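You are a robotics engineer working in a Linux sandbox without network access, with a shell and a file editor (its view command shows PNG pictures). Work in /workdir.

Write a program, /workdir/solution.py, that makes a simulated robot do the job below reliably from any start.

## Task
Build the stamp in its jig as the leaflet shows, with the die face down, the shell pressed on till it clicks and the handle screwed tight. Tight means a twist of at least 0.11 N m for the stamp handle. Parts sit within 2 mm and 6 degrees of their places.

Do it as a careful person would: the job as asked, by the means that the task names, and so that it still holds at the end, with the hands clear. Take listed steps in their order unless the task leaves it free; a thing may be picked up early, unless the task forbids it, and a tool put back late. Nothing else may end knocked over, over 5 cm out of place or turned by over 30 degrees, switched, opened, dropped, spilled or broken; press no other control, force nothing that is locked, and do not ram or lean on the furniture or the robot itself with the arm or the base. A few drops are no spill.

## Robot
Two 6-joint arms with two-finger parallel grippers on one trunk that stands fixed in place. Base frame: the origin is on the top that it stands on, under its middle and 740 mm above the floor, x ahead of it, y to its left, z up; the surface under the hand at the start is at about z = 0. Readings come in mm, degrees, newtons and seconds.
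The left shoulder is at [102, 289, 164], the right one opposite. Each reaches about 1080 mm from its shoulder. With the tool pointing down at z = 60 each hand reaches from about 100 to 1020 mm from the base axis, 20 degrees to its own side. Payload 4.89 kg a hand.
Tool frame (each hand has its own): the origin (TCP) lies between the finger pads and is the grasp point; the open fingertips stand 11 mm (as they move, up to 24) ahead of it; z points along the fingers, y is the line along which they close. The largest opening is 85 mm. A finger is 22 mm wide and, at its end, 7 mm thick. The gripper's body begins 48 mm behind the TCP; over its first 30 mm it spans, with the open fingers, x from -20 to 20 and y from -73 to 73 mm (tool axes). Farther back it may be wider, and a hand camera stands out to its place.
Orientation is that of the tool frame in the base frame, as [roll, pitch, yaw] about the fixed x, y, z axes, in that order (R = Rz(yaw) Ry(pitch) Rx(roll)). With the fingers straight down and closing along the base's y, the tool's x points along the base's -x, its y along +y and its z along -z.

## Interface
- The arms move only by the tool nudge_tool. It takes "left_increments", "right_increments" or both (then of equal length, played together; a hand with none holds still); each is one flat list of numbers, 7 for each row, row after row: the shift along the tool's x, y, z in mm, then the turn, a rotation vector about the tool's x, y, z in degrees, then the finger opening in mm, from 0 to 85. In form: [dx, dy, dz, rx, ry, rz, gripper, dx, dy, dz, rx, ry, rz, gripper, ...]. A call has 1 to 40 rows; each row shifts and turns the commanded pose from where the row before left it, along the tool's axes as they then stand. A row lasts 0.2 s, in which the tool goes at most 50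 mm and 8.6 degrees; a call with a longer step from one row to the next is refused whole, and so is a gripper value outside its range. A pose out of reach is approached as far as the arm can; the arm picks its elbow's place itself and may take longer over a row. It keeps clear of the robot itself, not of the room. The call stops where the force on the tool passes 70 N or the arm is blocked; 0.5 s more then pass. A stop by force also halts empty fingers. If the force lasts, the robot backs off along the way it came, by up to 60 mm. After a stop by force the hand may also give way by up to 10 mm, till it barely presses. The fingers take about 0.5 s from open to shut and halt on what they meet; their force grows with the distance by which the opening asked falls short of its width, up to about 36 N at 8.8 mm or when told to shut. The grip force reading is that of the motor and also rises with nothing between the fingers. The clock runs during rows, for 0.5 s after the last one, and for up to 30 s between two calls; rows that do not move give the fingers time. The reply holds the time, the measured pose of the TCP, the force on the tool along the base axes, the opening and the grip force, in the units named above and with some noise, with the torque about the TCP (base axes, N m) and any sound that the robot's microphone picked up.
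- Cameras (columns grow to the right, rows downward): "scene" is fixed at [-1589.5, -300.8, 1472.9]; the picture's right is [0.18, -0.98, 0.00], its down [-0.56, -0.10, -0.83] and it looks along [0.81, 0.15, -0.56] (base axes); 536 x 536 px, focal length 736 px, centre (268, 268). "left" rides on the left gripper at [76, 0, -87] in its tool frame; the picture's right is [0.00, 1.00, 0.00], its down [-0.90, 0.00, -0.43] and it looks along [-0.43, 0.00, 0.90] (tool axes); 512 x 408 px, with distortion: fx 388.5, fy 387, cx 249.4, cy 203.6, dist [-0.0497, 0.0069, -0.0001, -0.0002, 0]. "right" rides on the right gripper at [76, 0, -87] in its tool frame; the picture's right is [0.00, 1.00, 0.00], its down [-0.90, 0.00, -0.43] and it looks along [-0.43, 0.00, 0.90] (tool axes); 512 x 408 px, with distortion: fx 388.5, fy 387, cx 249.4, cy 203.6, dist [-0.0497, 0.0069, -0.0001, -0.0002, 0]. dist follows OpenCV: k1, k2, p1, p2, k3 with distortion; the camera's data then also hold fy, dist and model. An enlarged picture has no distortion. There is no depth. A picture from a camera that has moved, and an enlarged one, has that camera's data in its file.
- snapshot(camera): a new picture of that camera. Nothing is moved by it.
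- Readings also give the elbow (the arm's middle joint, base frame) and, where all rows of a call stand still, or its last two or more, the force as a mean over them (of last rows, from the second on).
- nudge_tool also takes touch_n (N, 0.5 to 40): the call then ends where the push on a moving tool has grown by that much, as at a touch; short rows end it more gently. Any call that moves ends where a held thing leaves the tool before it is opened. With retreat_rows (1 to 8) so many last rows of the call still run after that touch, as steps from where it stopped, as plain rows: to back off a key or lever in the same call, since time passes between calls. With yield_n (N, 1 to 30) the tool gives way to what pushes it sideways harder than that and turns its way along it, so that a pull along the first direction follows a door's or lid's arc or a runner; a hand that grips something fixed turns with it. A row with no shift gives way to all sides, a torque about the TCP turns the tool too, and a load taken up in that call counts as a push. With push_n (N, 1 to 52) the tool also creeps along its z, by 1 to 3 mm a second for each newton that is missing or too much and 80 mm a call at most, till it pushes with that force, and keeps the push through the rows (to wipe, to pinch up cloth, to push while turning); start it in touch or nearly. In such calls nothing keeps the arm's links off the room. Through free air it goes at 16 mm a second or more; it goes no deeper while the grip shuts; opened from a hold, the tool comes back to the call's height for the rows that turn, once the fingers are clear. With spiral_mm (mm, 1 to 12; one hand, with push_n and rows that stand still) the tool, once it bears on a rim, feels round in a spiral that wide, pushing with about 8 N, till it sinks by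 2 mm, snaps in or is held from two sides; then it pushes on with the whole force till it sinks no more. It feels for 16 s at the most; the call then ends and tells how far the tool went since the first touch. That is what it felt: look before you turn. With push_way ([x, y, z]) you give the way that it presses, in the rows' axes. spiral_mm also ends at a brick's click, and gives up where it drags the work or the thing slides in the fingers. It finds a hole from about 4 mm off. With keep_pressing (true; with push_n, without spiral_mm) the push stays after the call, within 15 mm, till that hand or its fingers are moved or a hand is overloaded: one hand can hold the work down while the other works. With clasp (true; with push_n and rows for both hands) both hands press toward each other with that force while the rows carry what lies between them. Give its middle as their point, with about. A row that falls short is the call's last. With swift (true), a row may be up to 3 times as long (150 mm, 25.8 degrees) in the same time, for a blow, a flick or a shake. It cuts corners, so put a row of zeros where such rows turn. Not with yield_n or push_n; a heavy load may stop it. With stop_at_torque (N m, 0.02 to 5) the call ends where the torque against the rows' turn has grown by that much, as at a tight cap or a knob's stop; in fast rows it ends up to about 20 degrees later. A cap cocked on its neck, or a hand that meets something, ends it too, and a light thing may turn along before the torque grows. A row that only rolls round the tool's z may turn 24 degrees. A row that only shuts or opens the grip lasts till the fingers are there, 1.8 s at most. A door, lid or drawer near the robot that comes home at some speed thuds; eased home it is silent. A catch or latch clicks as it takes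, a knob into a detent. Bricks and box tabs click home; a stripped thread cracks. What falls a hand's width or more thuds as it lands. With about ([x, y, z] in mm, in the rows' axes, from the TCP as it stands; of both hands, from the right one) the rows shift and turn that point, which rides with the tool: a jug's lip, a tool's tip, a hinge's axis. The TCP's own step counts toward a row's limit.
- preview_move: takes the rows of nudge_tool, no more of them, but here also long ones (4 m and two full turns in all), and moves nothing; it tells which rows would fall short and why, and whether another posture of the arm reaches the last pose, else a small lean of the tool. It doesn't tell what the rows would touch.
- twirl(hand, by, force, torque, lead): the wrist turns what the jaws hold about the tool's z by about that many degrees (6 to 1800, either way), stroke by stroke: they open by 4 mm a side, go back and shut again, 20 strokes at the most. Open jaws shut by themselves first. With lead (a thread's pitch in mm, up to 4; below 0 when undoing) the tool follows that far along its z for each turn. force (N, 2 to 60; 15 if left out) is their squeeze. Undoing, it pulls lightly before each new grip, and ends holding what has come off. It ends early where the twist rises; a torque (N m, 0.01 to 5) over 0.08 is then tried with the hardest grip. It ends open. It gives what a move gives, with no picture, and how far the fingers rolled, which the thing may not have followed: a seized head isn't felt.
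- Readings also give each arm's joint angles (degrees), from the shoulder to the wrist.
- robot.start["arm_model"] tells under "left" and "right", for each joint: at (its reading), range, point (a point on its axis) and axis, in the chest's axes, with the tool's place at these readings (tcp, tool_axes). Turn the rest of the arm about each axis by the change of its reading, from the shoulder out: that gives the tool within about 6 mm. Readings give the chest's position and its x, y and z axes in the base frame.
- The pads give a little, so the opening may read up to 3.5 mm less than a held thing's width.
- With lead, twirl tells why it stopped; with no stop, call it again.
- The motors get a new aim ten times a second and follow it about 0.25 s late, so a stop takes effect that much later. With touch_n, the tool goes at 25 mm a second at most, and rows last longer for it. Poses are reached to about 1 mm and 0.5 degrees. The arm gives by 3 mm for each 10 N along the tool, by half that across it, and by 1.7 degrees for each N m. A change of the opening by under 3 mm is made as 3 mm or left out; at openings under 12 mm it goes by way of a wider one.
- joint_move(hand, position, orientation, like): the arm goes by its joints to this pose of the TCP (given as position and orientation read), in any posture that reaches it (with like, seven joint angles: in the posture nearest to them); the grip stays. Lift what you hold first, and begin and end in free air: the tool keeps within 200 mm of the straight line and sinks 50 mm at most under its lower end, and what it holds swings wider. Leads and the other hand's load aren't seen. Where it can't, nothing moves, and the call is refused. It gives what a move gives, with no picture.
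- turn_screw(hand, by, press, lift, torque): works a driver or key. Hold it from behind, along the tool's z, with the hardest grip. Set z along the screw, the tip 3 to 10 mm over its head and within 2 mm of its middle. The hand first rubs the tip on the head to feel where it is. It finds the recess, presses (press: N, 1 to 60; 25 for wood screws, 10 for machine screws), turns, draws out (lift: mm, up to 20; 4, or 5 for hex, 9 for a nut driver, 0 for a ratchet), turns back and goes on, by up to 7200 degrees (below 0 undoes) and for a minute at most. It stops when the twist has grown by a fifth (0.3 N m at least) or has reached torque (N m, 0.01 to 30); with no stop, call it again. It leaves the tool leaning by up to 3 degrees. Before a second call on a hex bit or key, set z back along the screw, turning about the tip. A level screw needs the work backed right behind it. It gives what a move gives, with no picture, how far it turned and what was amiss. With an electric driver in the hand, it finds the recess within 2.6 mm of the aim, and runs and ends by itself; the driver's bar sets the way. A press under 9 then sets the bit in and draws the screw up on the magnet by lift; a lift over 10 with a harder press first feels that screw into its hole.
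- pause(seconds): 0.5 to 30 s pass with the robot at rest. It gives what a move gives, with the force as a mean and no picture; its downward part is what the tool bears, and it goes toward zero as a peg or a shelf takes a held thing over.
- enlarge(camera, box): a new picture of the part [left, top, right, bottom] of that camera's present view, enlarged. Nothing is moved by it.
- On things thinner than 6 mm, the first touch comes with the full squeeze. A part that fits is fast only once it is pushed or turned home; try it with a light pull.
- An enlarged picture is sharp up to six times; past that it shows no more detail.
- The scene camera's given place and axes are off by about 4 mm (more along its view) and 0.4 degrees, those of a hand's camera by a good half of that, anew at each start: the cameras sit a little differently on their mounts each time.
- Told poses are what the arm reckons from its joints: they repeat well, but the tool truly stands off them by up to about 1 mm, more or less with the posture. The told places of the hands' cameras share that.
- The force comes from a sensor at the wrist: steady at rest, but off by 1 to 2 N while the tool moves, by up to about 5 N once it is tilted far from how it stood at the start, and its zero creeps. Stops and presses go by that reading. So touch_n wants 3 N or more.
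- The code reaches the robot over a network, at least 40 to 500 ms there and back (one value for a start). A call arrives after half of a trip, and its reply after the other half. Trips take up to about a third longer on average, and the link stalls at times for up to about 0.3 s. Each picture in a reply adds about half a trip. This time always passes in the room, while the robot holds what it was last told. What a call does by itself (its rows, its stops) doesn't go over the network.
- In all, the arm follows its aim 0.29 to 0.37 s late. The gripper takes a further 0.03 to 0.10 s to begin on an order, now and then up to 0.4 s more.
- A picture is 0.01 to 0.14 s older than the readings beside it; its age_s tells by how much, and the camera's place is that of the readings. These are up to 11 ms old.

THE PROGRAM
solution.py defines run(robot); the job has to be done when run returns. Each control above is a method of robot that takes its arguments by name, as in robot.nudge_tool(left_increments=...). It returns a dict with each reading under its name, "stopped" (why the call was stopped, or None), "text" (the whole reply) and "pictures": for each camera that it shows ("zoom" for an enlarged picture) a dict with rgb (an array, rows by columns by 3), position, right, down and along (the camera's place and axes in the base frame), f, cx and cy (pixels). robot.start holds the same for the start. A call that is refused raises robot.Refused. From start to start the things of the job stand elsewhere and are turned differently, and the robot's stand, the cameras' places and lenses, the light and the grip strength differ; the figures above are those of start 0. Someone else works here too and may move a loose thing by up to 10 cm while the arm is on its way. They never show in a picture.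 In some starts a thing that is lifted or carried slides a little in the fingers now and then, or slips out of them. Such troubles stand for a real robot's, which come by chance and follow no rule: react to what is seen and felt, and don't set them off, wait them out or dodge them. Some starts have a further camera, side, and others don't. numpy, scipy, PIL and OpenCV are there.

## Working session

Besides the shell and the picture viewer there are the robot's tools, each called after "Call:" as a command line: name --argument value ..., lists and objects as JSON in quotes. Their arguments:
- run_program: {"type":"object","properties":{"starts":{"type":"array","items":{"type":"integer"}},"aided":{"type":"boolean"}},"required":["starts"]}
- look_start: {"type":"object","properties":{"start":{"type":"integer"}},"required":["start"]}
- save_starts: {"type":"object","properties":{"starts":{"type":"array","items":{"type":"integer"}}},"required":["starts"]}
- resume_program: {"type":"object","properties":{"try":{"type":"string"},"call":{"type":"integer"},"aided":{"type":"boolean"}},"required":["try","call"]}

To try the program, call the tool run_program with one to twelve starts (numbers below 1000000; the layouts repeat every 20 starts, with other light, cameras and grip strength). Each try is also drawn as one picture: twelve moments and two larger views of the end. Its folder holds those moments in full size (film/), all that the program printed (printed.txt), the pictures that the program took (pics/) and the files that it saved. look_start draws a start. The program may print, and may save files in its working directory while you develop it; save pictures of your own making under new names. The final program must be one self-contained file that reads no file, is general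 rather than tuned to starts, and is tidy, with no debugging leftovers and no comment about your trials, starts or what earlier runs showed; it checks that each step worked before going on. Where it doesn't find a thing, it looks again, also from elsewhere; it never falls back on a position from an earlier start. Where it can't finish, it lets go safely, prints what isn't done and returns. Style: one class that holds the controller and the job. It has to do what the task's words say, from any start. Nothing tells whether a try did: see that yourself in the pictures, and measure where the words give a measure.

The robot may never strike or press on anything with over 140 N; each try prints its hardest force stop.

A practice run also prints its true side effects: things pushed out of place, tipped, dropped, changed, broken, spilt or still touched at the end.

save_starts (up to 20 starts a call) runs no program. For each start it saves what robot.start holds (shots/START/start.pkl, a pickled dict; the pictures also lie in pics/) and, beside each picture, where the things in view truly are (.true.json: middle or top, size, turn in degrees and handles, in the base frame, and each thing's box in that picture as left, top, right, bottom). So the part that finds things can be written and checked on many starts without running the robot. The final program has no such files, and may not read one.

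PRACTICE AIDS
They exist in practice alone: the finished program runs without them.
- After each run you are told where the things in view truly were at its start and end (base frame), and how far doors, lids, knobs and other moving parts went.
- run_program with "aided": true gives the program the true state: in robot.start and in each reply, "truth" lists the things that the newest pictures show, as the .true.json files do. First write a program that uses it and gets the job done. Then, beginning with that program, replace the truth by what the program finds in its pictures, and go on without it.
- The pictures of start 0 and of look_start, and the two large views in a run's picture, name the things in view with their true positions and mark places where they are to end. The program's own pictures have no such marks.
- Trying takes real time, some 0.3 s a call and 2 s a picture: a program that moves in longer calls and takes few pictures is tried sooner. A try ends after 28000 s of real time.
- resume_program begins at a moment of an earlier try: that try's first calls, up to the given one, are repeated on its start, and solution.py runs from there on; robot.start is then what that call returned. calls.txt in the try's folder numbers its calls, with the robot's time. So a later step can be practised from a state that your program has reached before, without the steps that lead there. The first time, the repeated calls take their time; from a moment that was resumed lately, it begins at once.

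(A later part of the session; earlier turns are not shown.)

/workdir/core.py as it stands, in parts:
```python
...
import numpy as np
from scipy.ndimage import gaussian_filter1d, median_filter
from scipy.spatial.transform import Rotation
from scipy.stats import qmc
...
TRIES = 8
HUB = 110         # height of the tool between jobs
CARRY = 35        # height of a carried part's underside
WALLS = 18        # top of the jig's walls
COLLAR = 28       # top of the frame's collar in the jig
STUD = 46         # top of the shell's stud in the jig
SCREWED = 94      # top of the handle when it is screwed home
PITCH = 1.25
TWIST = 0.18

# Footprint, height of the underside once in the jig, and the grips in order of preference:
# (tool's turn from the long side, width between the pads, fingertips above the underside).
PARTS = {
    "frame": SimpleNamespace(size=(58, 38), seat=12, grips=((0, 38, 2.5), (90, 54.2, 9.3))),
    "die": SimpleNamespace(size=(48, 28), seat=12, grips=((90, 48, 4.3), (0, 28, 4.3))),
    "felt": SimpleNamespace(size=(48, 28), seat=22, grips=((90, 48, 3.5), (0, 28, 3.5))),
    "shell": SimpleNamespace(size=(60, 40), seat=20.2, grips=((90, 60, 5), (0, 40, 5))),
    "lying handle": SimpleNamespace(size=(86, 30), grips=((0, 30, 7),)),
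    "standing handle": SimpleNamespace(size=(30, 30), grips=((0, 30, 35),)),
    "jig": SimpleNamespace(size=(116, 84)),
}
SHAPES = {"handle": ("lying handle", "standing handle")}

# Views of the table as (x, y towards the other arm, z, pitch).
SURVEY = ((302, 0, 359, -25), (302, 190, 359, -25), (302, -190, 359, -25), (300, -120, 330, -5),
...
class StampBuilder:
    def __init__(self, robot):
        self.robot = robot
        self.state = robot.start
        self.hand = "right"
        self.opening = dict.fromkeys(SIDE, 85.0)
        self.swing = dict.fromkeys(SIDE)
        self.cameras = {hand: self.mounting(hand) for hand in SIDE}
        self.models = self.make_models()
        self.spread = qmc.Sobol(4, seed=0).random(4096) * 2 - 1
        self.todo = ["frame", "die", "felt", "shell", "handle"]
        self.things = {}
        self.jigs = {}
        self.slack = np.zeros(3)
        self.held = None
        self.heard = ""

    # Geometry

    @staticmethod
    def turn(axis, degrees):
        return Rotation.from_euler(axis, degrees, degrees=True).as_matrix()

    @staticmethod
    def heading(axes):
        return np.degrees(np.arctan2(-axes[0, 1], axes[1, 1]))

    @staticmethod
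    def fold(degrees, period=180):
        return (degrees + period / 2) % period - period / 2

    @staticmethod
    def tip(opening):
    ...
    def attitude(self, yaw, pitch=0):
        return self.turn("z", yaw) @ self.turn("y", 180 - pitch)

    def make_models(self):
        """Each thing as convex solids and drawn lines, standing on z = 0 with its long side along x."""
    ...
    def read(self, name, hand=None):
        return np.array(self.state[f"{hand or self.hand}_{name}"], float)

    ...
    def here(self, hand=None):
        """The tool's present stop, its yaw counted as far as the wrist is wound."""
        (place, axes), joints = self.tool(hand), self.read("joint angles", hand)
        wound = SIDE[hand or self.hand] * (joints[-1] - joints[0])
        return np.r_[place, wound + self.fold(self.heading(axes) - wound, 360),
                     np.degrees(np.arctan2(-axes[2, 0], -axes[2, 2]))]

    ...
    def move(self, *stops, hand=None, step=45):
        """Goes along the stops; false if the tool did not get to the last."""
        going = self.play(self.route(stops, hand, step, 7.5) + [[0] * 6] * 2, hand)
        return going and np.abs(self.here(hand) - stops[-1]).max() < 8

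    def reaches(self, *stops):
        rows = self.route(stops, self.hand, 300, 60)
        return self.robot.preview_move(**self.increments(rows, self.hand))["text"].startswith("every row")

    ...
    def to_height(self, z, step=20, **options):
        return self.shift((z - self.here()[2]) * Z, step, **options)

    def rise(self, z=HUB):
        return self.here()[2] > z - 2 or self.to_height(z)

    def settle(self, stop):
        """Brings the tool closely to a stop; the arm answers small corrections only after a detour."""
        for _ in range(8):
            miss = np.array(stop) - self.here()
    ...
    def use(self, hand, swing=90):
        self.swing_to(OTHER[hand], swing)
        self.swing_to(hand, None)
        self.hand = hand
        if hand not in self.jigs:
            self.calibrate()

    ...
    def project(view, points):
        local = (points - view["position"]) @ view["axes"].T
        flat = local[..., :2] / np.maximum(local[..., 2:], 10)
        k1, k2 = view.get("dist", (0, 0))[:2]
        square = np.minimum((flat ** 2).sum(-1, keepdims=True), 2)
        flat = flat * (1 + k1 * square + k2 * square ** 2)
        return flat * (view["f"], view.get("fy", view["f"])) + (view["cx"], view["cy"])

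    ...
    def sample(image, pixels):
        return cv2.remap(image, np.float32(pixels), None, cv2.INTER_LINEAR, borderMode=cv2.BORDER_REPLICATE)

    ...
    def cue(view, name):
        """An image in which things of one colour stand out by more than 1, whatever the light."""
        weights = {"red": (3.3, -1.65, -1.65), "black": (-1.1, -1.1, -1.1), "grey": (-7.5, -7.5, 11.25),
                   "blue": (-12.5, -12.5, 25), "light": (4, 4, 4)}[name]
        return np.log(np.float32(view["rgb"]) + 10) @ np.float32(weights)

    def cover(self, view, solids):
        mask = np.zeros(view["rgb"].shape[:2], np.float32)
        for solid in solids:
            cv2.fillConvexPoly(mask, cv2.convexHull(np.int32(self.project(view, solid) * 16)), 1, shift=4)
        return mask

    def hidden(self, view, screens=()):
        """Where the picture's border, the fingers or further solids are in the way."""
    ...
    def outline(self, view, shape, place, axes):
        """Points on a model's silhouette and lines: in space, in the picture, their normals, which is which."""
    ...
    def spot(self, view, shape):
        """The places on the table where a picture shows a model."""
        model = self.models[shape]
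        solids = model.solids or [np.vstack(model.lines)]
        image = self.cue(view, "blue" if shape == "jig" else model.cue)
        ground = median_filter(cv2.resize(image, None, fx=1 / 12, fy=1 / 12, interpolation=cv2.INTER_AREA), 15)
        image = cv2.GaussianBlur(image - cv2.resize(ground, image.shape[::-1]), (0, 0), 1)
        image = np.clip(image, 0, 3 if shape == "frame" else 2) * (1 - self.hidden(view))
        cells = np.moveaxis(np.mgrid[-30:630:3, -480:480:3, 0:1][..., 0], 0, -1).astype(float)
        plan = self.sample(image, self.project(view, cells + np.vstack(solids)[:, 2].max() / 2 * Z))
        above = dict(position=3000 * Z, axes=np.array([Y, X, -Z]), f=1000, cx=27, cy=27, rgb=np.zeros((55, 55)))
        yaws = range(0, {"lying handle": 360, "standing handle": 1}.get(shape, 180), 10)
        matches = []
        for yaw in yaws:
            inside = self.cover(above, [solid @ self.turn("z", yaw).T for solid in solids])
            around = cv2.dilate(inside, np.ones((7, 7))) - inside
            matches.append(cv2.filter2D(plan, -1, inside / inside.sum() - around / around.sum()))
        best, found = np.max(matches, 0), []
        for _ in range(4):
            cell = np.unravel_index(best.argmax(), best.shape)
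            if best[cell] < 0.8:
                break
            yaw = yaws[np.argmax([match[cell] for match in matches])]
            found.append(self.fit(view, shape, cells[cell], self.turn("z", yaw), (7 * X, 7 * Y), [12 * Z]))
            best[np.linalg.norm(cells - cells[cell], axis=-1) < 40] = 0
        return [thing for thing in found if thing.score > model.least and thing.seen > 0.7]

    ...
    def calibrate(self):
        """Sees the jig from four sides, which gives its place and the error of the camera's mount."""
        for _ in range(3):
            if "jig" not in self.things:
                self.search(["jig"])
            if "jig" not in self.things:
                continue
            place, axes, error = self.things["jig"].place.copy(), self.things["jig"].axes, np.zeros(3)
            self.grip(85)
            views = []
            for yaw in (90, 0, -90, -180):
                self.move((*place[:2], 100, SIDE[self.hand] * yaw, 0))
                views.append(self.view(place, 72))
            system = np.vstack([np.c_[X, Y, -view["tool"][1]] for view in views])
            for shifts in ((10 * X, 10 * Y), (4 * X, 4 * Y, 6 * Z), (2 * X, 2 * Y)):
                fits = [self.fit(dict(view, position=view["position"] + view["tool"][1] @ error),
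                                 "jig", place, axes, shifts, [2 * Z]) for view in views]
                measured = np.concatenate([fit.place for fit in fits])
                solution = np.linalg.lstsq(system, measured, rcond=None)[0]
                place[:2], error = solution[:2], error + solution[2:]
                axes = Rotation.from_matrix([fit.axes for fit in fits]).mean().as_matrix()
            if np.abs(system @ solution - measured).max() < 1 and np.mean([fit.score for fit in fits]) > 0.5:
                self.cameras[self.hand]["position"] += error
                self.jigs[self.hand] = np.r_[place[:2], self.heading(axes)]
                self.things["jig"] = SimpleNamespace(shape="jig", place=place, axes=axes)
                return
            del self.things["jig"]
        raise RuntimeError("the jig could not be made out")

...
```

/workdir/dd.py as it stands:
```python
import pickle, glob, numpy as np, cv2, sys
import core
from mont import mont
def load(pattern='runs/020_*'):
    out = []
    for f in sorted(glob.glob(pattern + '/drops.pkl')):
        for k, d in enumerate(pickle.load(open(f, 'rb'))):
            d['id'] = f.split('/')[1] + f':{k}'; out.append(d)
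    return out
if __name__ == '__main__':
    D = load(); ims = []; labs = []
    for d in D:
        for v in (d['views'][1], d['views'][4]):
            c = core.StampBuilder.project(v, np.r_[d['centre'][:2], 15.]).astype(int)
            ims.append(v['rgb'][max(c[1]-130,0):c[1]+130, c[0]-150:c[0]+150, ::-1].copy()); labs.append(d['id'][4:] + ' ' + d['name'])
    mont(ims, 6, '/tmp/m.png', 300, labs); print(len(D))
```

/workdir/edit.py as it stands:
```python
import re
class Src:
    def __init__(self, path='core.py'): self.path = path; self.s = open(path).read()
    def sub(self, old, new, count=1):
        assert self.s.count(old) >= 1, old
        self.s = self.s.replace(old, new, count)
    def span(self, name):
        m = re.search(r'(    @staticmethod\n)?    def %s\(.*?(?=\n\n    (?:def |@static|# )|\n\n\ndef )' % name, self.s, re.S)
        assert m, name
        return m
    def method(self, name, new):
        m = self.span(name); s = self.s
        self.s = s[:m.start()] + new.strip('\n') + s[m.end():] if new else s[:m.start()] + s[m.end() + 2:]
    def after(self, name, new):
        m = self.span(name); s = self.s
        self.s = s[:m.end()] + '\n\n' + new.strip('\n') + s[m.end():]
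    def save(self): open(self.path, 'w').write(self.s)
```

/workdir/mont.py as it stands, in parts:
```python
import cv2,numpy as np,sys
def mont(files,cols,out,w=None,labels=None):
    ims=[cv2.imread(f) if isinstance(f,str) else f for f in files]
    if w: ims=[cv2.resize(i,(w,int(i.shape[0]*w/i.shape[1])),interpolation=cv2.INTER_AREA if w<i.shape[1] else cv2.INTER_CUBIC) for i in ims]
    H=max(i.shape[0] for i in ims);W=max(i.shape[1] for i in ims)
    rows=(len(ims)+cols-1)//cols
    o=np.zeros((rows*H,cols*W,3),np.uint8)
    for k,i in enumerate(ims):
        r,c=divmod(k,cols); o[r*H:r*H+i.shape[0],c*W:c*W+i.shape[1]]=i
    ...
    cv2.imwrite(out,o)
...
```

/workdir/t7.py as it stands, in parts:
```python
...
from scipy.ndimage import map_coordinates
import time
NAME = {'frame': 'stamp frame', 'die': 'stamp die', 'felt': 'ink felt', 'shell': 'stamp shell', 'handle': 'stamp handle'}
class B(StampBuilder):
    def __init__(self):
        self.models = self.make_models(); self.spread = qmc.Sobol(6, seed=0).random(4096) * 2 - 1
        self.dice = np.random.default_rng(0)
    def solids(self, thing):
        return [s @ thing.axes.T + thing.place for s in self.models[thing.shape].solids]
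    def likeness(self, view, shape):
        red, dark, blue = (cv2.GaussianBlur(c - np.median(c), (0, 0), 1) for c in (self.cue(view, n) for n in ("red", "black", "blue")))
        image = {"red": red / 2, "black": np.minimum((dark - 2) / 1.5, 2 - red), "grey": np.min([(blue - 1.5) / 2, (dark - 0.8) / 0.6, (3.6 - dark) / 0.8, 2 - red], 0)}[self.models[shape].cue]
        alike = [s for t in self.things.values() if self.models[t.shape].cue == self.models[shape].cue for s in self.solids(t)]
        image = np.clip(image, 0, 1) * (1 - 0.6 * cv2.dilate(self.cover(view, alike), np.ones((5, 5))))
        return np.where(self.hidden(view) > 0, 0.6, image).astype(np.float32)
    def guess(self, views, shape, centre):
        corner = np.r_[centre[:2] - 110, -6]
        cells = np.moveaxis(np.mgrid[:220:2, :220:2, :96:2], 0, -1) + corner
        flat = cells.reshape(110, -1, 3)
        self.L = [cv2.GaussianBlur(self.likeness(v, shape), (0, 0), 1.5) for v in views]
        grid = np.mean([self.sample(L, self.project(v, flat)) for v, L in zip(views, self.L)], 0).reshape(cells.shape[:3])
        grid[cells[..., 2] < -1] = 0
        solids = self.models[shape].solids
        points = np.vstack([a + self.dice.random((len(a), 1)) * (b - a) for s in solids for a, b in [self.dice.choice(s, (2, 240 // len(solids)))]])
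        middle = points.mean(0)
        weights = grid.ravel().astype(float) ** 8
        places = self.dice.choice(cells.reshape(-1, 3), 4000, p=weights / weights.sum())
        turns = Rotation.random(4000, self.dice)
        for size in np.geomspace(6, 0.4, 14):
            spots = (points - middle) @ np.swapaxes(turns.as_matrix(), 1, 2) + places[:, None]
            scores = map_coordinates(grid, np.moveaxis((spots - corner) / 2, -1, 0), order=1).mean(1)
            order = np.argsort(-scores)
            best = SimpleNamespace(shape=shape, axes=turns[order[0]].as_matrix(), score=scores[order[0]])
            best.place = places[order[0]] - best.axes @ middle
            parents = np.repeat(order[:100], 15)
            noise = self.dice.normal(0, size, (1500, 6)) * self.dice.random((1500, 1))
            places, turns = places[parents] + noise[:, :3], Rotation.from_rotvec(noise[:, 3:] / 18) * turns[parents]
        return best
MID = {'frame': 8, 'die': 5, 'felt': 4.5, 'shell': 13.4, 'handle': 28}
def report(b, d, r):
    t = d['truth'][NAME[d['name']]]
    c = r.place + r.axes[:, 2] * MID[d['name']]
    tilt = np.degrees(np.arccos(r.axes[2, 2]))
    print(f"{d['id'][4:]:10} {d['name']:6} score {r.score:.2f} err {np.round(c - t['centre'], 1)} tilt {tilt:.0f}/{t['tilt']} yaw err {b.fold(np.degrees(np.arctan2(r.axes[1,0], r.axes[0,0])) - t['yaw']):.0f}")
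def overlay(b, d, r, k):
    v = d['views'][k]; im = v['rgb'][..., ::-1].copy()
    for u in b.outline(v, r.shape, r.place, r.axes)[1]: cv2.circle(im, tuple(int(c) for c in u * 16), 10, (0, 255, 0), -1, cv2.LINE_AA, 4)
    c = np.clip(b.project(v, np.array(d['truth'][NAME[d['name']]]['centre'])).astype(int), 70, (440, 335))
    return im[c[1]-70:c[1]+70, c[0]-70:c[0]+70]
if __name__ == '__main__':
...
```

View /tmp/m.png

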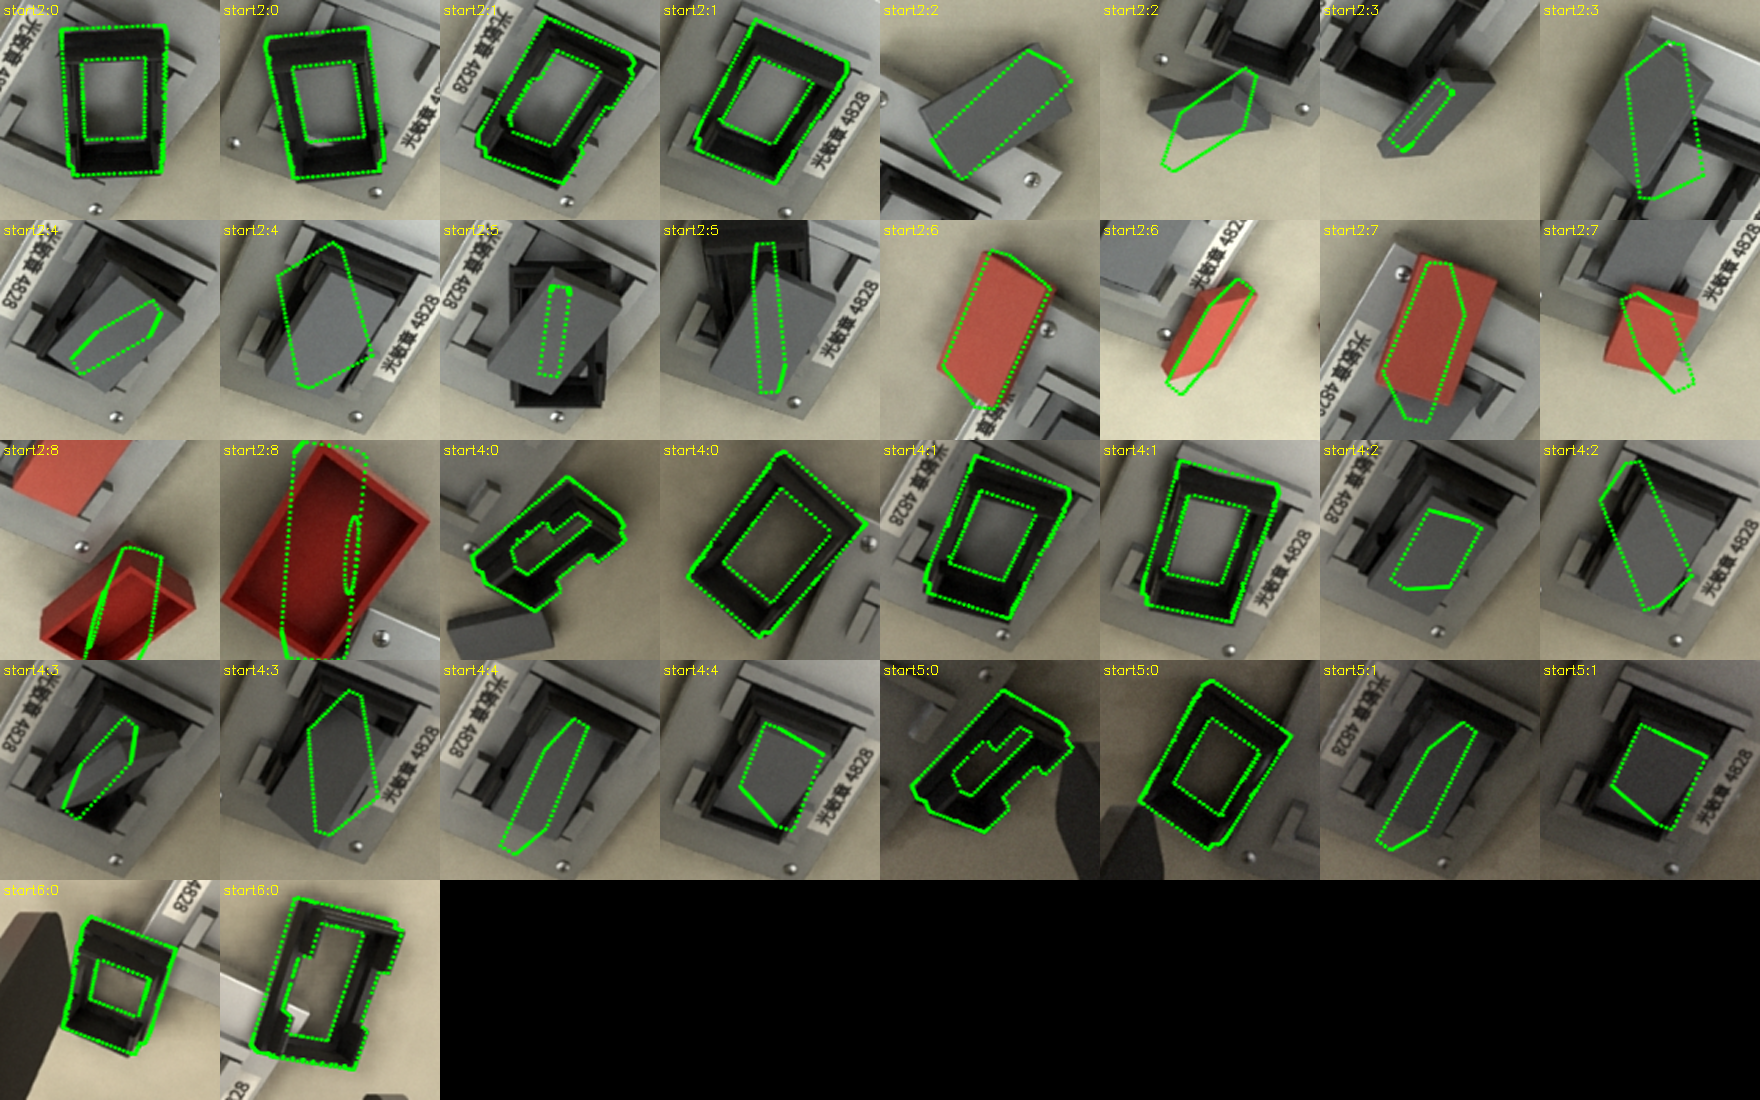

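```bash
cd /workdir && python3 - <<'EOF'
s = open('t7.py').read()
a = s.index('    def guess('); z = s.index('MID = ')
s = s[:a] + '''    def skin(self, shape, count=900):
        hulls = [ConvexHull(s) for s in self.models[shape].solids]
        corners = np.vstack([h.points[h.simplices] for h in hulls])
        normals = np.vstack([h.equations[:, :3] for h in hulls])
        areas = np.linalg.norm(np.cross(corners[:, 1] - corners[:, 0], corners[:, 2] - corners[:, 0]), axis=1)
        index = np.searchsorted(np.cumsum(areas) / areas.sum(), self.spread[:count, 0] / 2 + 0.5)
        a, b = (self.spread[:count, 1:3] / 2 + 0.5).T
        mix = np.c_[1 - a ** 0.5, a ** 0.5 * (1 - b), a ** 0.5 * b]
        points, normals = np.einsum("pc,pck->pk", mix, corners[index]), normals[index]
        outer = np.all([(np.c_[points + 0.2 * normals, np.ones(count)] @ h.equations.T).max(1) > 0 for h in hulls], 0)
        return points[outer], normals[outer]
    def guess(self, views, shape, centre):
        images = [cv2.GaussianBlur(self.likeness(v, shape), (0, 0), 1) - 0.5 for v in views]
        cells = np.moveaxis(np.mgrid[-110:110:4, -110:110:4, 4:64:4], 0, -1).reshape(55, -1, 3) + centre[:3] * (1, 1, 0)
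        weights = np.exp(12 * np.mean([self.sample(cv2.blur(L, (15, 15)), self.project(v, cells)) for v, L in zip(views, images)], 0, float)).ravel()
        points, normals = self.skin(shape)
        middle = points.mean(0)
        places = self.dice.choice(cells.reshape(-1, 3), 4000, p=weights / weights.sum())
        turns = Rotation.random(4000, self.dice)
        for size in np.geomspace(7, 0.5, 14):
            count = int(130 + 300 / size)
            back = np.swapaxes(turns.as_matrix(), 1, 2)
            spots, faces = (points[:count] - middle) @ back + places[:, None], normals[:count] @ back
            scores = full = 0
            for view, image in zip(views, images):
                ray = view["position"] - places
                shown = np.abs(faces @ (ray / np.linalg.norm(ray, axis=1, keepdims=True))[..., None])[..., 0]
                scores = scores + (shown * self.sample(image, self.project(view, spots))).mean(1)
                full = full + shown.mean(1) / 2
            scores = scores - 0.05 * np.maximum(-spots[..., 2].min(1), 0)
            order = np.argsort(-scores)
            best = SimpleNamespace(shape=shape, axes=turns[order[0]].as_matrix(), score=(scores / full)[order[0]])
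            best.place = places[order[0]] - best.axes @ middle
            parents = np.repeat(order[:50], 12)
            noise = self.dice.normal(0, size, (600, 6)) * self.dice.random((600, 1))
            places, turns = places[parents] + noise[:, :3], Rotation.from_rotvec(noise[:, 3:] / 18) * turns[parents]
        return best
''' + s[z:]
s = s.replace('import time', 'import time\nfrom scipy.spatial import ConvexHull').replace('self.hidden(view) > 0, 0.6', 'self.hidden(view) > 0, 0.5').replace('(1 - 0.6 * cv2', '(1 - 0.5 * cv2')
open('t7.py', 'w').write(s)
EOF
python3 t7.py
```

```text
start2:0   frame  score 0.85 err [ 1.1  1.6 -2.6] tilt 6/0 yaw err -0
start2:1   frame  score 0.89 err [ 1.1  1.3 -2.5] tilt 5/6 yaw err -0
start2:2   die    score 0.66 err [0.2 1.2 1.8] tilt 154/23 yaw err -0
start2:3   die    score 0.50 err [ 2. -1.  1.] tilt 144/32 yaw err -1
start2:4   die    score 0.40 err [ 2.4  1.3 -1.2] tilt 42/12 yaw err 6
start2:5   die    score 0.41 err [ 0.4  0.1 -0.6] tilt 6/6 yaw err -0
start2:6   felt   score 0.91 err [ 0.8  1.1 -1. ] tilt 30/31 yaw err 0
start2:7   felt   score 0.93 err [ 0.8  1.3 -0.7] tilt 165/16 yaw err 1
start2:8   shell  score 0.77 err [ 2.3  0.6 -1.2] tilt 172/180 yaw err -1
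start4:0   frame  score 0.85 err [-0.1  0.1  0.2] tilt 16/15 yaw err 1
start4:1   frame  score 0.86 err [ 0.5  1.7 -8.6] tilt 177/0 yaw err -1
start4:2   die    score 0.56 err [-0.2 -0.7  1.1] tilt 8/0 yaw err 1
start4:3   die    score 0.45 err [ 1.1 -0.   0.4] tilt 134/49 yaw err -1
start4:4   die    score 0.69 err [-0.4  0.1  1.2] tilt 18/14 yaw err -1
start5:0   frame  score 0.86 err [ 0.3  0.9 -0.8] tilt 17/18 yaw err 2
start5:1   die    score 0.77 err [0.2 0.1 0.9] tilt 17/14 yaw err 0
start6:0   frame  score 0.54 err [ 1.4 -0.4 -4.6] tilt 172/14 yaw err -0
3.1199984550476074
```

View /tmp/m.png

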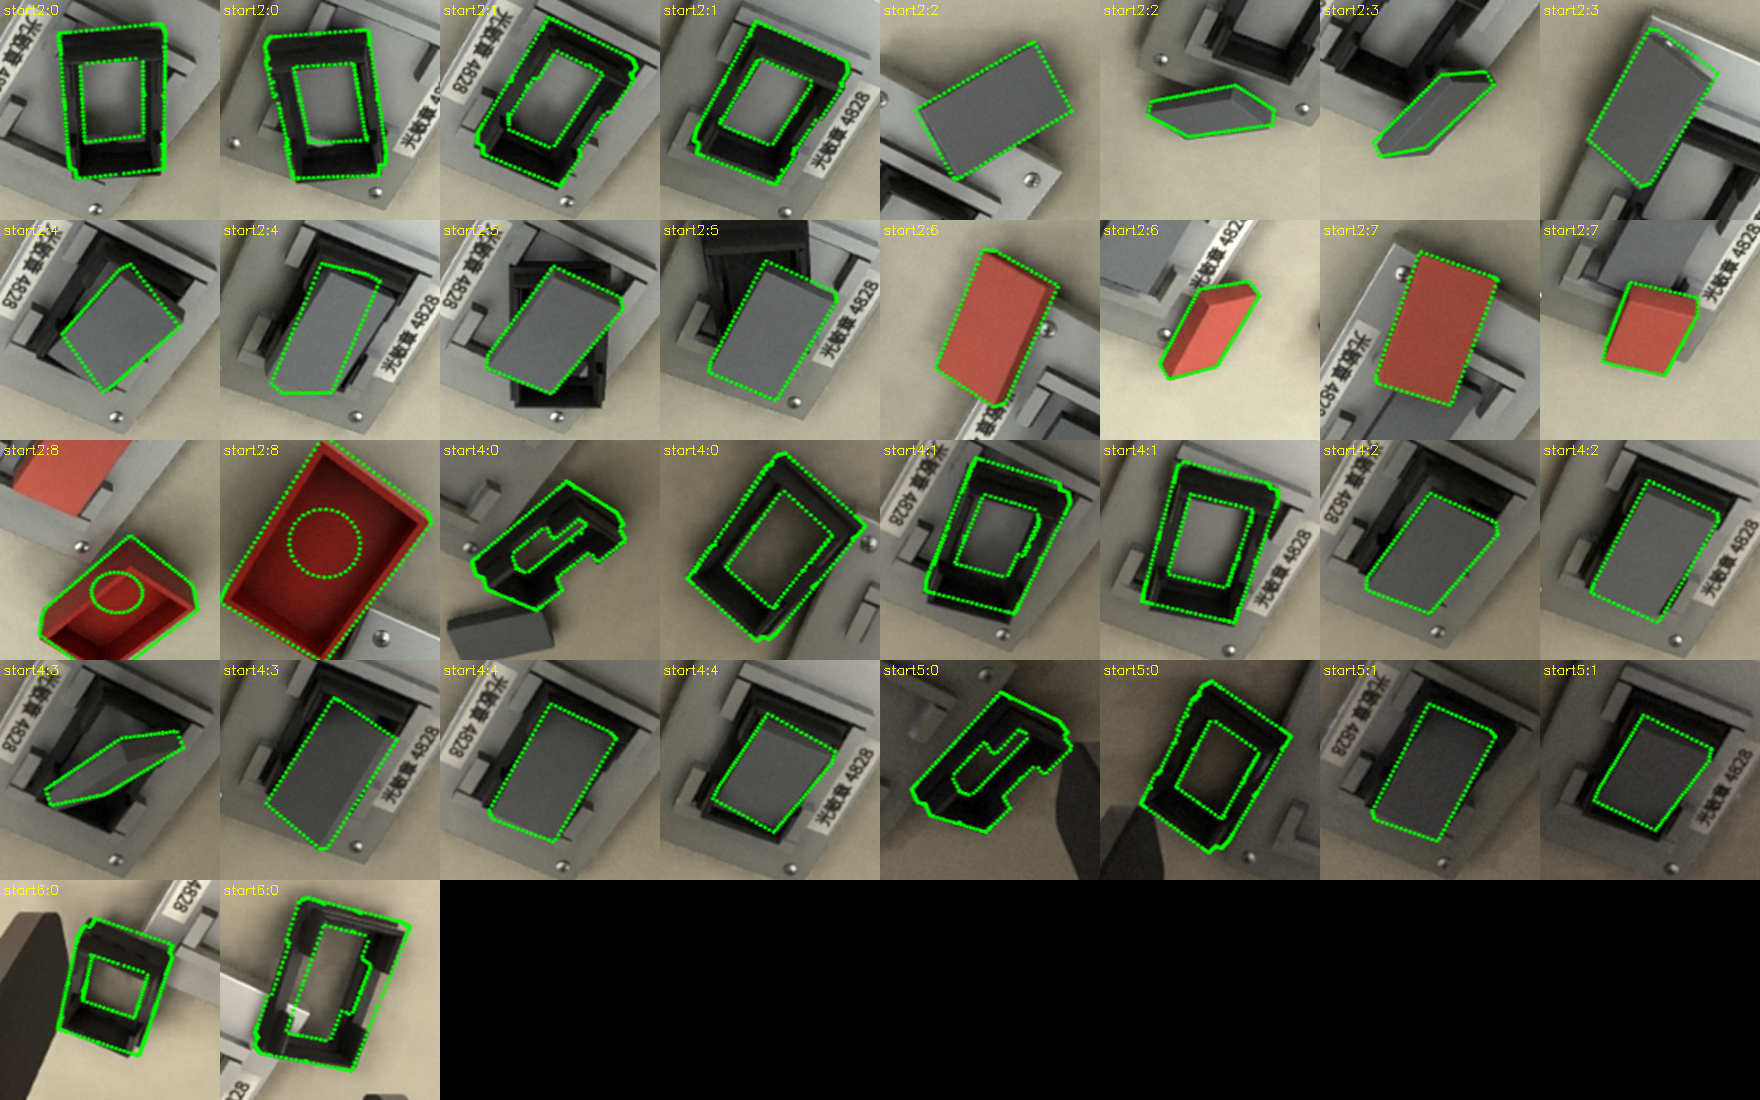

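```bash
cd /workdir && ls runs/020_start6/pics | grep png | tr '\n' ' '; python3 mont.py /tmp/m.png 3 512 $(ls runs/020_start6/pics/*_right.png | sed -n '12,14p') 
```

```text
000_left.png 000_right.png 000_scene.png 000_side.png 009_right.png 012_right.png 018_zoom.png 020_zoom.png 023_zoom.png 026_zoom.png 033_right.png 037_right.png 041_right.png 045_right.png 049_right.png 056_zoom.png 068_right.png 070_right.png 073_right.png 075_right.png 078_right.png 090_right.png 095_zoom.png 101_right.png 105_right.png 108_right.png 112_right.png 115_right.png 119_right.png 122_right.png 126_right.png 129_right.png 133_right.png 136_right.png 145_zoom.png 147_zoom.png 149_zoom.png 151_zoom.png 157_left.png 160_left.png 164_left.png 167_left.png 170_left.png 173_left.png 177_left.png 180_left.png 183_left.png 186_left.png 190_left.png 
```

View /tmp/m.png

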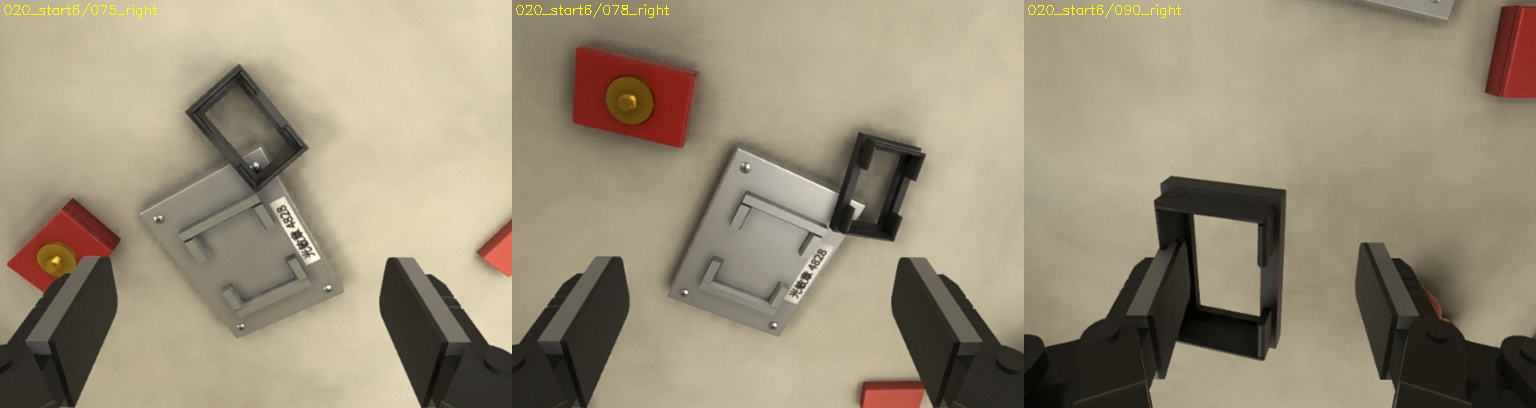

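```bash
cd /workdir && python3 - <<'EOF'
from edit import Src
s = Src()
s.sub('from scipy.ndimage import gaussian_filter1d, median_filter\n', 'from scipy.ndimage import gaussian_filter1d, maximum_filter1d, median_filter\nfrom scipy.spatial import ConvexHull\n')
a = s.s.index('HUB = 110'); z = s.s.index('# Views of the table')
s.s = s.s[:a] + '''HUB = 110         # height of the tool between jobs
COLLAR = 28       # top of the frame's collar in the jig
STUD = 46         # top of the shell's stud in the jig
SCREWED = 94      # top of the handle when it is screwed home
PITCH = 1.25
TWIST = 0.17
TIPPED = -60      # pitch of the tool after it has tipped a thing over

# Size, height of the underside once in the jig, and the grips in order of preference:
# (tool's turn from the long side, width between the pads, fingertips above the underside).
PARTS = {
    "frame": SimpleNamespace(size=(58, 38, 16), seat=12, grips=((90, 54.2, 9.3), (0, 38, 2.5))),
    "die": SimpleNamespace(size=(48, 28, 10), seat=12, grips=((90, 48, 4.3), (0, 28, 4.3))),
    "felt": SimpleNamespace(size=(48, 28, 9), seat=22, grips=((90, 48, 3.5), (0, 28, 3.5))),
    "shell": SimpleNamespace(size=(60, 40, 27), seat=20.2, grips=((90, 60, 5), (0, 40, 5))),
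    "lying handle": SimpleNamespace(size=(86, 30, 30), grips=((0, 30, 7),)),
    "handle": SimpleNamespace(size=(30, 30, 56), grips=((0, 30, 35),)),
    "jig": SimpleNamespace(size=(116, 84, 12)),
    "walls": SimpleNamespace(size=(73, 53, 18)),
}
SHAPES = {"handle": ("lying handle", "handle")}

''' + s.s[z:]
s.s = s.s.replace('"standing handle"', '"handle"')
s.sub('qmc.Sobol(4, seed=0).random(4096) * 2 - 1\n', 'qmc.Sobol(6, seed=0).random(4096) * 2 - 1\n        self.dice = np.random.default_rng(0)\n')

s.after('make_models', '''
    def solids(self, thing):
        return [solid @ thing.axes.T + thing.place for solid in self.models[thing.shape].solids]

    def skin(self, shape):
        """Points spread evenly over a model's surface, and their normals."""
        hulls = [ConvexHull(solid) for solid in self.models[shape].solids]
        corners = np.vstack([hull.points[hull.simplices] for hull in hulls])
        areas = np.linalg.norm(np.cross(corners[:, 1] - corners[:, 0], corners[:, 2] - corners[:, 0]), axis=1)
        share, a, b = self.spread[:, :3].T / 2 + 0.5
        index = np.searchsorted(np.cumsum(areas) / areas.sum(), share)
        points = np.einsum("cp,pck->pk", [1 - a ** 0.5, a ** 0.5 * (1 - b), a ** 0.5 * b], corners[index])
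        normals = np.vstack([hull.equations[:, :3] for hull in hulls])[index]
        beyond = np.c_[points + 0.2 * normals, np.ones(len(points))]
        outer = np.all([(beyond @ hull.equations.T).max(1) > 0 for hull in hulls], 0)
        return points[outer], normals[outer]

    def points(self, thing):
        return self.skin(thing.shape)[0] @ thing.axes.T + thing.place

    def gaps(self, points):
        """For each known thing, how far the points are outside its footprint."""
        return np.array([(np.abs((points - thing.place) @ thing.axes) - np.array(PARTS[thing.shape].size) / 2)[:, :2].max(1)
                         for thing in self.things.values()])

    def floor(self, points, margin):
        """The height of the tallest known thing within a margin of each point."""
        tops = [thing.place[2] + PARTS[thing.shape].size[2] for thing in self.things.values()]
        return ((self.gaps(points) < margin).T * tops).max(1)
''')
s.method('rise', '''
    def rise(self, z=HUB):
        for _ in range(2):
            if self.here()[2] < z - 2:
                self.to_height(z)
''')
s.method('fit', '''
    def agreement(self, view, thing, screens, twists, blur):
        """For each small twist of a model, how much of its outline lies on edges; and how much is in sight."""
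        image = view["likeness"] * 3 if "likeness" in view else self.cue(view, self.models[thing.shape].cue)
        marks = self.outline(view, thing.shape, thing.place, thing.axes)
        seen = self.sample(self.hidden(view, screens), [marks[1]])[0] == 0
        if seen.sum() < 12:
            return np.zeros(len(twists)), 0
        points, pixels, normals, rim = (mark[seen] for mark in marks)
        moves = np.eye(6)[:, None, :3] + np.cross(np.eye(6)[:, None, 3:], points - thing.place)
        slopes = ((self.project(view, points + 0.001 * moves) - pixels) * normals).sum(-1) / 0.001
        offsets = np.rint(2 * twists @ slopes).astype(int)
        scale = view["f"] / np.linalg.norm(thing.place - view["position"])
        span, sigma = np.abs(offsets).max() + int(6 * scale) + 4, 2 * max(blur * scale, 0.8)
        profiles = self.sample(image, pixels[:, None] + np.arange(-span, span + 1)[:, None] / 2 * normals[:, None])
        edges = -2.5 * sigma * gaussian_filter1d(profiles, sigma, order=1)
        edges = np.where(rim[:, None], np.maximum(edges, 0), np.abs(edges))
        edges /= np.maximum(edges.max(1, keepdims=True), 1)
        return edges[np.arange(len(edges)), offsets + span].mean(1), seen.mean()

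    def fit(self, views, guess, shifts, turns=(), screens=()):
        """Lays a model on the pictures' edges, within the given shifts and turns of a guess."""
        freedom = np.array([np.r_[s, 0, 0, 0] for s in shifts] + [np.r_[0, 0, 0, np.radians(t)] for t in turns])
        thing = SimpleNamespace(**vars(guess))
        for size, blur in ((1, 1), (0.35, 0.6), (0.12, 0.4), (0.05, 0.3)):
            twists = size * self.spread[:16 * 4 ** len(freedom), :len(freedom)] @ freedom
            scores, seen = zip(*(self.agreement(view, thing, screens, twists, blur) for view in views))
            scores = np.average(scores, 0, np.add(seen, 1e-6))
            twist = np.average(twists, 0, np.exp((scores - scores.max()) / 0.005))
            thing.place, thing.axes = thing.place + twist[:3], Rotation.from_rotvec(twist[3:]).as_matrix() @ thing.axes
        thing.score, thing.seen = scores.max(), np.mean(seen)
        return thing
''')
s.sub('''    @staticmethod
    def block(''', '''    @staticmethod
    def thing(shape, place, axes):
        return SimpleNamespace(shape=shape, place=np.array(place, float), axes=axes)

    @staticmethod
    def block(''')
s.sub('self.fit(view, shape, cells[cell], self.turn("z", yaw), (7 * X, 7 * Y), [12 * Z])',
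      'self.fit([view], self.thing(shape, cells[cell], self.turn("z", yaw)), (7 * X, 7 * Y), [12 * Z])')
s.sub('''self.fit(dict(view, position=view["position"] + view["tool"][1] @ error),
                                 "jig", place, axes, shifts, [2 * Z])''', '''self.fit([dict(view, position=view["position"] + view["tool"][1] @ error)],
                                 self.thing("jig", place, axes), shifts, [2 * Z])''')
s.sub('''                self.things["jig"] = SimpleNamespace(shape="jig", place=place, axes=axes)
''', '''                self.things.update({name: self.thing(name, place, axes) for name in ("jig", "walls")})
''')
s.after('calibrate', '''
    def likeness(self, view, shape):
        """How much each pixel looks like a part, from 0 to 1; a half where that can't be told."""
        cues = [self.cue(view, name) for name in ("red", "black", "blue")]
        red, dark, blue = (cv2.GaussianBlur(cue - np.median(cue), (0, 0), 1) for cue in cues)
        colour = self.models[shape].cue
        signs = {"red": [red / 2], "black": [(dark - 2) / 1.5, 2 - red],
                 "grey": [(blue - 1.5) / 2, (dark - 0.8) / 0.6, (3.6 - dark) / 0.8, 2 - red]}[colour]
        alike = [solid for thing in self.things.values() if thing.shape in self.models
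                 and self.models[thing.shape].cue == colour for solid in self.solids(thing)]
        image = np.clip(np.min(signs, 0), 0, 1) * (1 - cv2.dilate(self.cover(view, alike), np.ones((5, 5))) / 2)
        return np.where(self.hidden(view) > 0, np.float32(0.5), image)

    def enclose(self, views, shape, centre):
        """The pose near a centre in which a model's silhouettes hold most of the likeness."""
        images = [cv2.GaussianBlur(view["likeness"], (0, 0), 1) - 0.5 for view in views]
        cells = np.moveaxis(np.mgrid[-110:110:4, -110:110:4, 4:72:4], 0, -1).reshape(55, -1, 3) + np.r_[centre[:2], 0]
        fill = [self.sample(cv2.blur(image, (15, 15)), self.project(view, cells)) for view, image in zip(views, images)]
        chances = np.exp(12 * np.mean(fill, 0, float)).ravel()
        places = self.dice.choice(cells.reshape(-1, 3), 4000, p=chances / chances.sum())
        turns = Rotation.random(4000, self.dice)
        points, normals = self.skin(shape)
        for size in np.geomspace(7, 1, 10):
            count, back = int(130 + 300 / size), np.swapaxes(turns.as_matrix(), 1, 2)
            spots, faces = (points[:count] - points.mean(0)) @ back + places[:, None], normals[:count] @ back
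            scores = 0.05 * np.minimum(spots[..., 2].min(1), 0)
            for view, image in zip(views, images):
                rays = view["position"] - places
                shown = np.abs(np.einsum("npk,nk->np", faces, rays / np.linalg.norm(rays, axis=1)[:, None]))
                scores += (shown * self.sample(image, self.project(view, spots))).mean(1)
            parents = np.repeat(np.argsort(-scores)[:50], 12)
            steps = self.dice.normal(0, size, (600, 6)) * np.tile(np.linspace(0, 1, 12), 50)[:, None]
            places, turns = places[parents] + steps[:, :3], Rotation.from_rotvec(steps[:, 3:] / 18) * turns[parents]
        return self.thing(shape, places[0] - turns[0].apply(points.mean(0)), turns[0].as_matrix())

    def locate(self, name, centre):
        """Finds a part near a centre in whatever pose it has fallen; None if it isn't there."""
        self.rise()
        self.opening[self.hand] = 85
        views = []
        for yaw in (-115, -60, 0, 60, 115):
            stop = (*centre[:2] + 60 * self.attitude(yaw)[:2, 0], 130, yaw, 0)
            if self.reaches(stop) and self.move(stop):
                views.append(self.view())
        return self.pose(views, name, centre) if len(views) > 2 else None

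    def pose(self, views, name, centre):
        views = [dict(view, likeness=self.likeness(view, name)) for view in views]
        found = self.enclose(views, name, centre)
        middle = self.skin(name)[0].mean(0)
        over = found.axes * (1, -1, -1)
        guesses = [found, self.thing(name, found.place + (found.axes - over) @ middle, over)]
        for size in (1, 0.6):
            guesses = [self.fit(views, guess, 4 * size * np.eye(3), 9 * size * np.eye(3)) for guess in guesses]
        return guesses
''')
s.save()
EOF
cat > t8.py <<'EOF'
from dd import *
from core import *
import time
NAME = {'frame': 'stamp frame', 'die': 'stamp die', 'felt': 'ink felt', 'shell': 'stamp shell', 'handle': 'stamp handle'}
class B(StampBuilder):
    def __init__(self):
        self.models = self.make_models(); self.spread = qmc.Sobol(6, seed=0).random(4096) * 2 - 1
        self.dice = np.random.default_rng(0)
MID = {'frame': 8, 'die': 5, 'felt': 4.5, 'shell': 13.4, 'handle': 28}
def line(b, d, r):
    t = d['truth'][NAME[d['name']]]
    c = r.place + r.axes[:, 2] * MID[d['name']]
    tilt = np.degrees(np.arccos(np.clip(r.axes[2, 2], -1, 1)))
    return f"s {r.score:.2f} err {np.round(c - t['centre'], 1)} tilt {tilt:.0f}/{t['tilt']}"
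def overlay(b, d, r, k):
    v = d['views'][min(k, len(d['views']) - 1)]; im = v['rgb'][..., ::-1].copy()
    for u in b.outline(v, r.shape, r.place, r.axes)[1]: cv2.circle(im, tuple(int(c) for c in u * 16), 8, (0, 255, 0), -1, cv2.LINE_AA, 4)
    c = np.clip(b.project(v, np.array(d['truth'][NAME[d['name']]]['centre'])).astype(int), 70, (440, 335))
    return im[c[1]-70:c[1]+70, c[0]-70:c[0]+70]
def things(d):
    T = {k: v for k, v in d['things'].items() if k != d['name']}
    for t in T.values():
        if t.shape == 'standing handle': t.shape = 'handle'
    return T
if __name__ == '__main__':
    b = B(); ims = []; labs = []
    for d in load(sys.argv[1] if len(sys.argv) > 1 else 'runs/020_*'):
        b.things = things(d)
        t0 = time.time()
        R = b.pose(d['views'], d['name'], d['centre'])
        R.sort(key=lambda r: -r.axes[2, 2])
        print(f"{d['id'][4:]:10} {d['name']:6}", ' | '.join(line(b, d, r) for r in R), f'{time.time() - t0:.1f}s')
        r = max(R, key=lambda r: r.score)
        for k in (1, 4): ims.append(overlay(b, d, r, k)); labs.append(d['id'][4:])
    mont(ims, 8, '/tmp/m.png', 220, labs)
EOF
python3 t8.py
```

```text
start2:0   frame  s 0.64 err [ 0.8  1.3 -1.2] tilt 1/0 | s 0.43 err [ 0.3  1.  -6.5] tilt 175/0 3.9s
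start2:1   frame  s 0.58 err [ 0.7  0.6 -1.5] tilt 6/6 | s 0.32 err [ 0.7  1.3 -9.3] tilt 180/6 3.9s
start2:2   die    s 0.68 err [ 0.9  0.2 -0.3] tilt 26/23 | s 0.68 err [0.6 1.5 2.2] tilt 154/23 2.4s
start2:3   die    s 0.69 err [ 0.7  0.8 -0.6] tilt 35/32 | s 0.70 err [2.3 0.7 1.9] tilt 145/32 3.2s
start2:4   die    s 0.45 err [ 1.7  1.5 -0.2] tilt 34/12 | s 0.46 err [0.1 1.2 2.1] tilt 146/12 3.7s
start2:5   die    s 0.67 err [0.1 0.4 0.1] tilt 5/6 | s 0.66 err [0.4 0.4 2.9] tilt 175/6 3.7s
start2:6   felt   s 0.97 err [ 0.9  1.1 -0.6] tilt 31/31 | s 0.98 err [ 0.9  1.1 -0.5] tilt 149/31 3.6s
start2:7   felt   s 0.94 err [ 0.6  1.3 -0.2] tilt 16/16 | s 0.94 err [ 0.6  1.3 -0.1] tilt 164/16 4.7s
start2:8   shell  s 0.62 err [ 1.5  1.3 10.4] tilt 0/180 | s 0.64 err [ 1.5  1.1 -0.3] tilt 179/180 4.8s
start4:0   frame  s 0.67 err [ 0.6 -0.2 -0.5] tilt 15/15 | s 0.36 err [-0.8 -0.5 -4. ] tilt 170/15 4.0s
start4:1   frame  s 0.54 err [ 0.3  0.8 -1.5] tilt 1/0 | s 0.32 err [-0.3  1.6 -7. ] tilt 175/0 4.4s
start4:2   die    s 0.66 err [-0.  -0.4  1. ] tilt 3/0 | s 0.66 err [ 0.1 -0.5  3.9] tilt 177/0 3.4s
start4:3   die    s 0.52 err [-0.6  0.3 -0.9] tilt 47/49 | s 0.53 err [ 1.2 -0.8  1.2] tilt 133/49 3.4s
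start4:4   die    s 0.55 err [-0.7 -0.5  2.9] tilt 18/14 | s 0.54 err [-0.2  0.5  5.5] tilt 162/14 4.0s
start5:0   frame  s 0.69 err [ 0.2  0.7 -0.9] tilt 18/18 | s 0.39 err [-1.5  0.5 -2.7] tilt 161/18 4.3s
start5:1   die    s 0.53 err [-0.1 -0.4  2.6] tilt 18/14 | s 0.52 err [0.4 0.5 5.2] tilt 162/14 3.0s
start6:0   frame  s 0.68 err [ 0.6 -0.4 -0.9] tilt 15/14 | s 0.43 err [ 1.5  0.1 -6.5] tilt 171/14 4.5s
```

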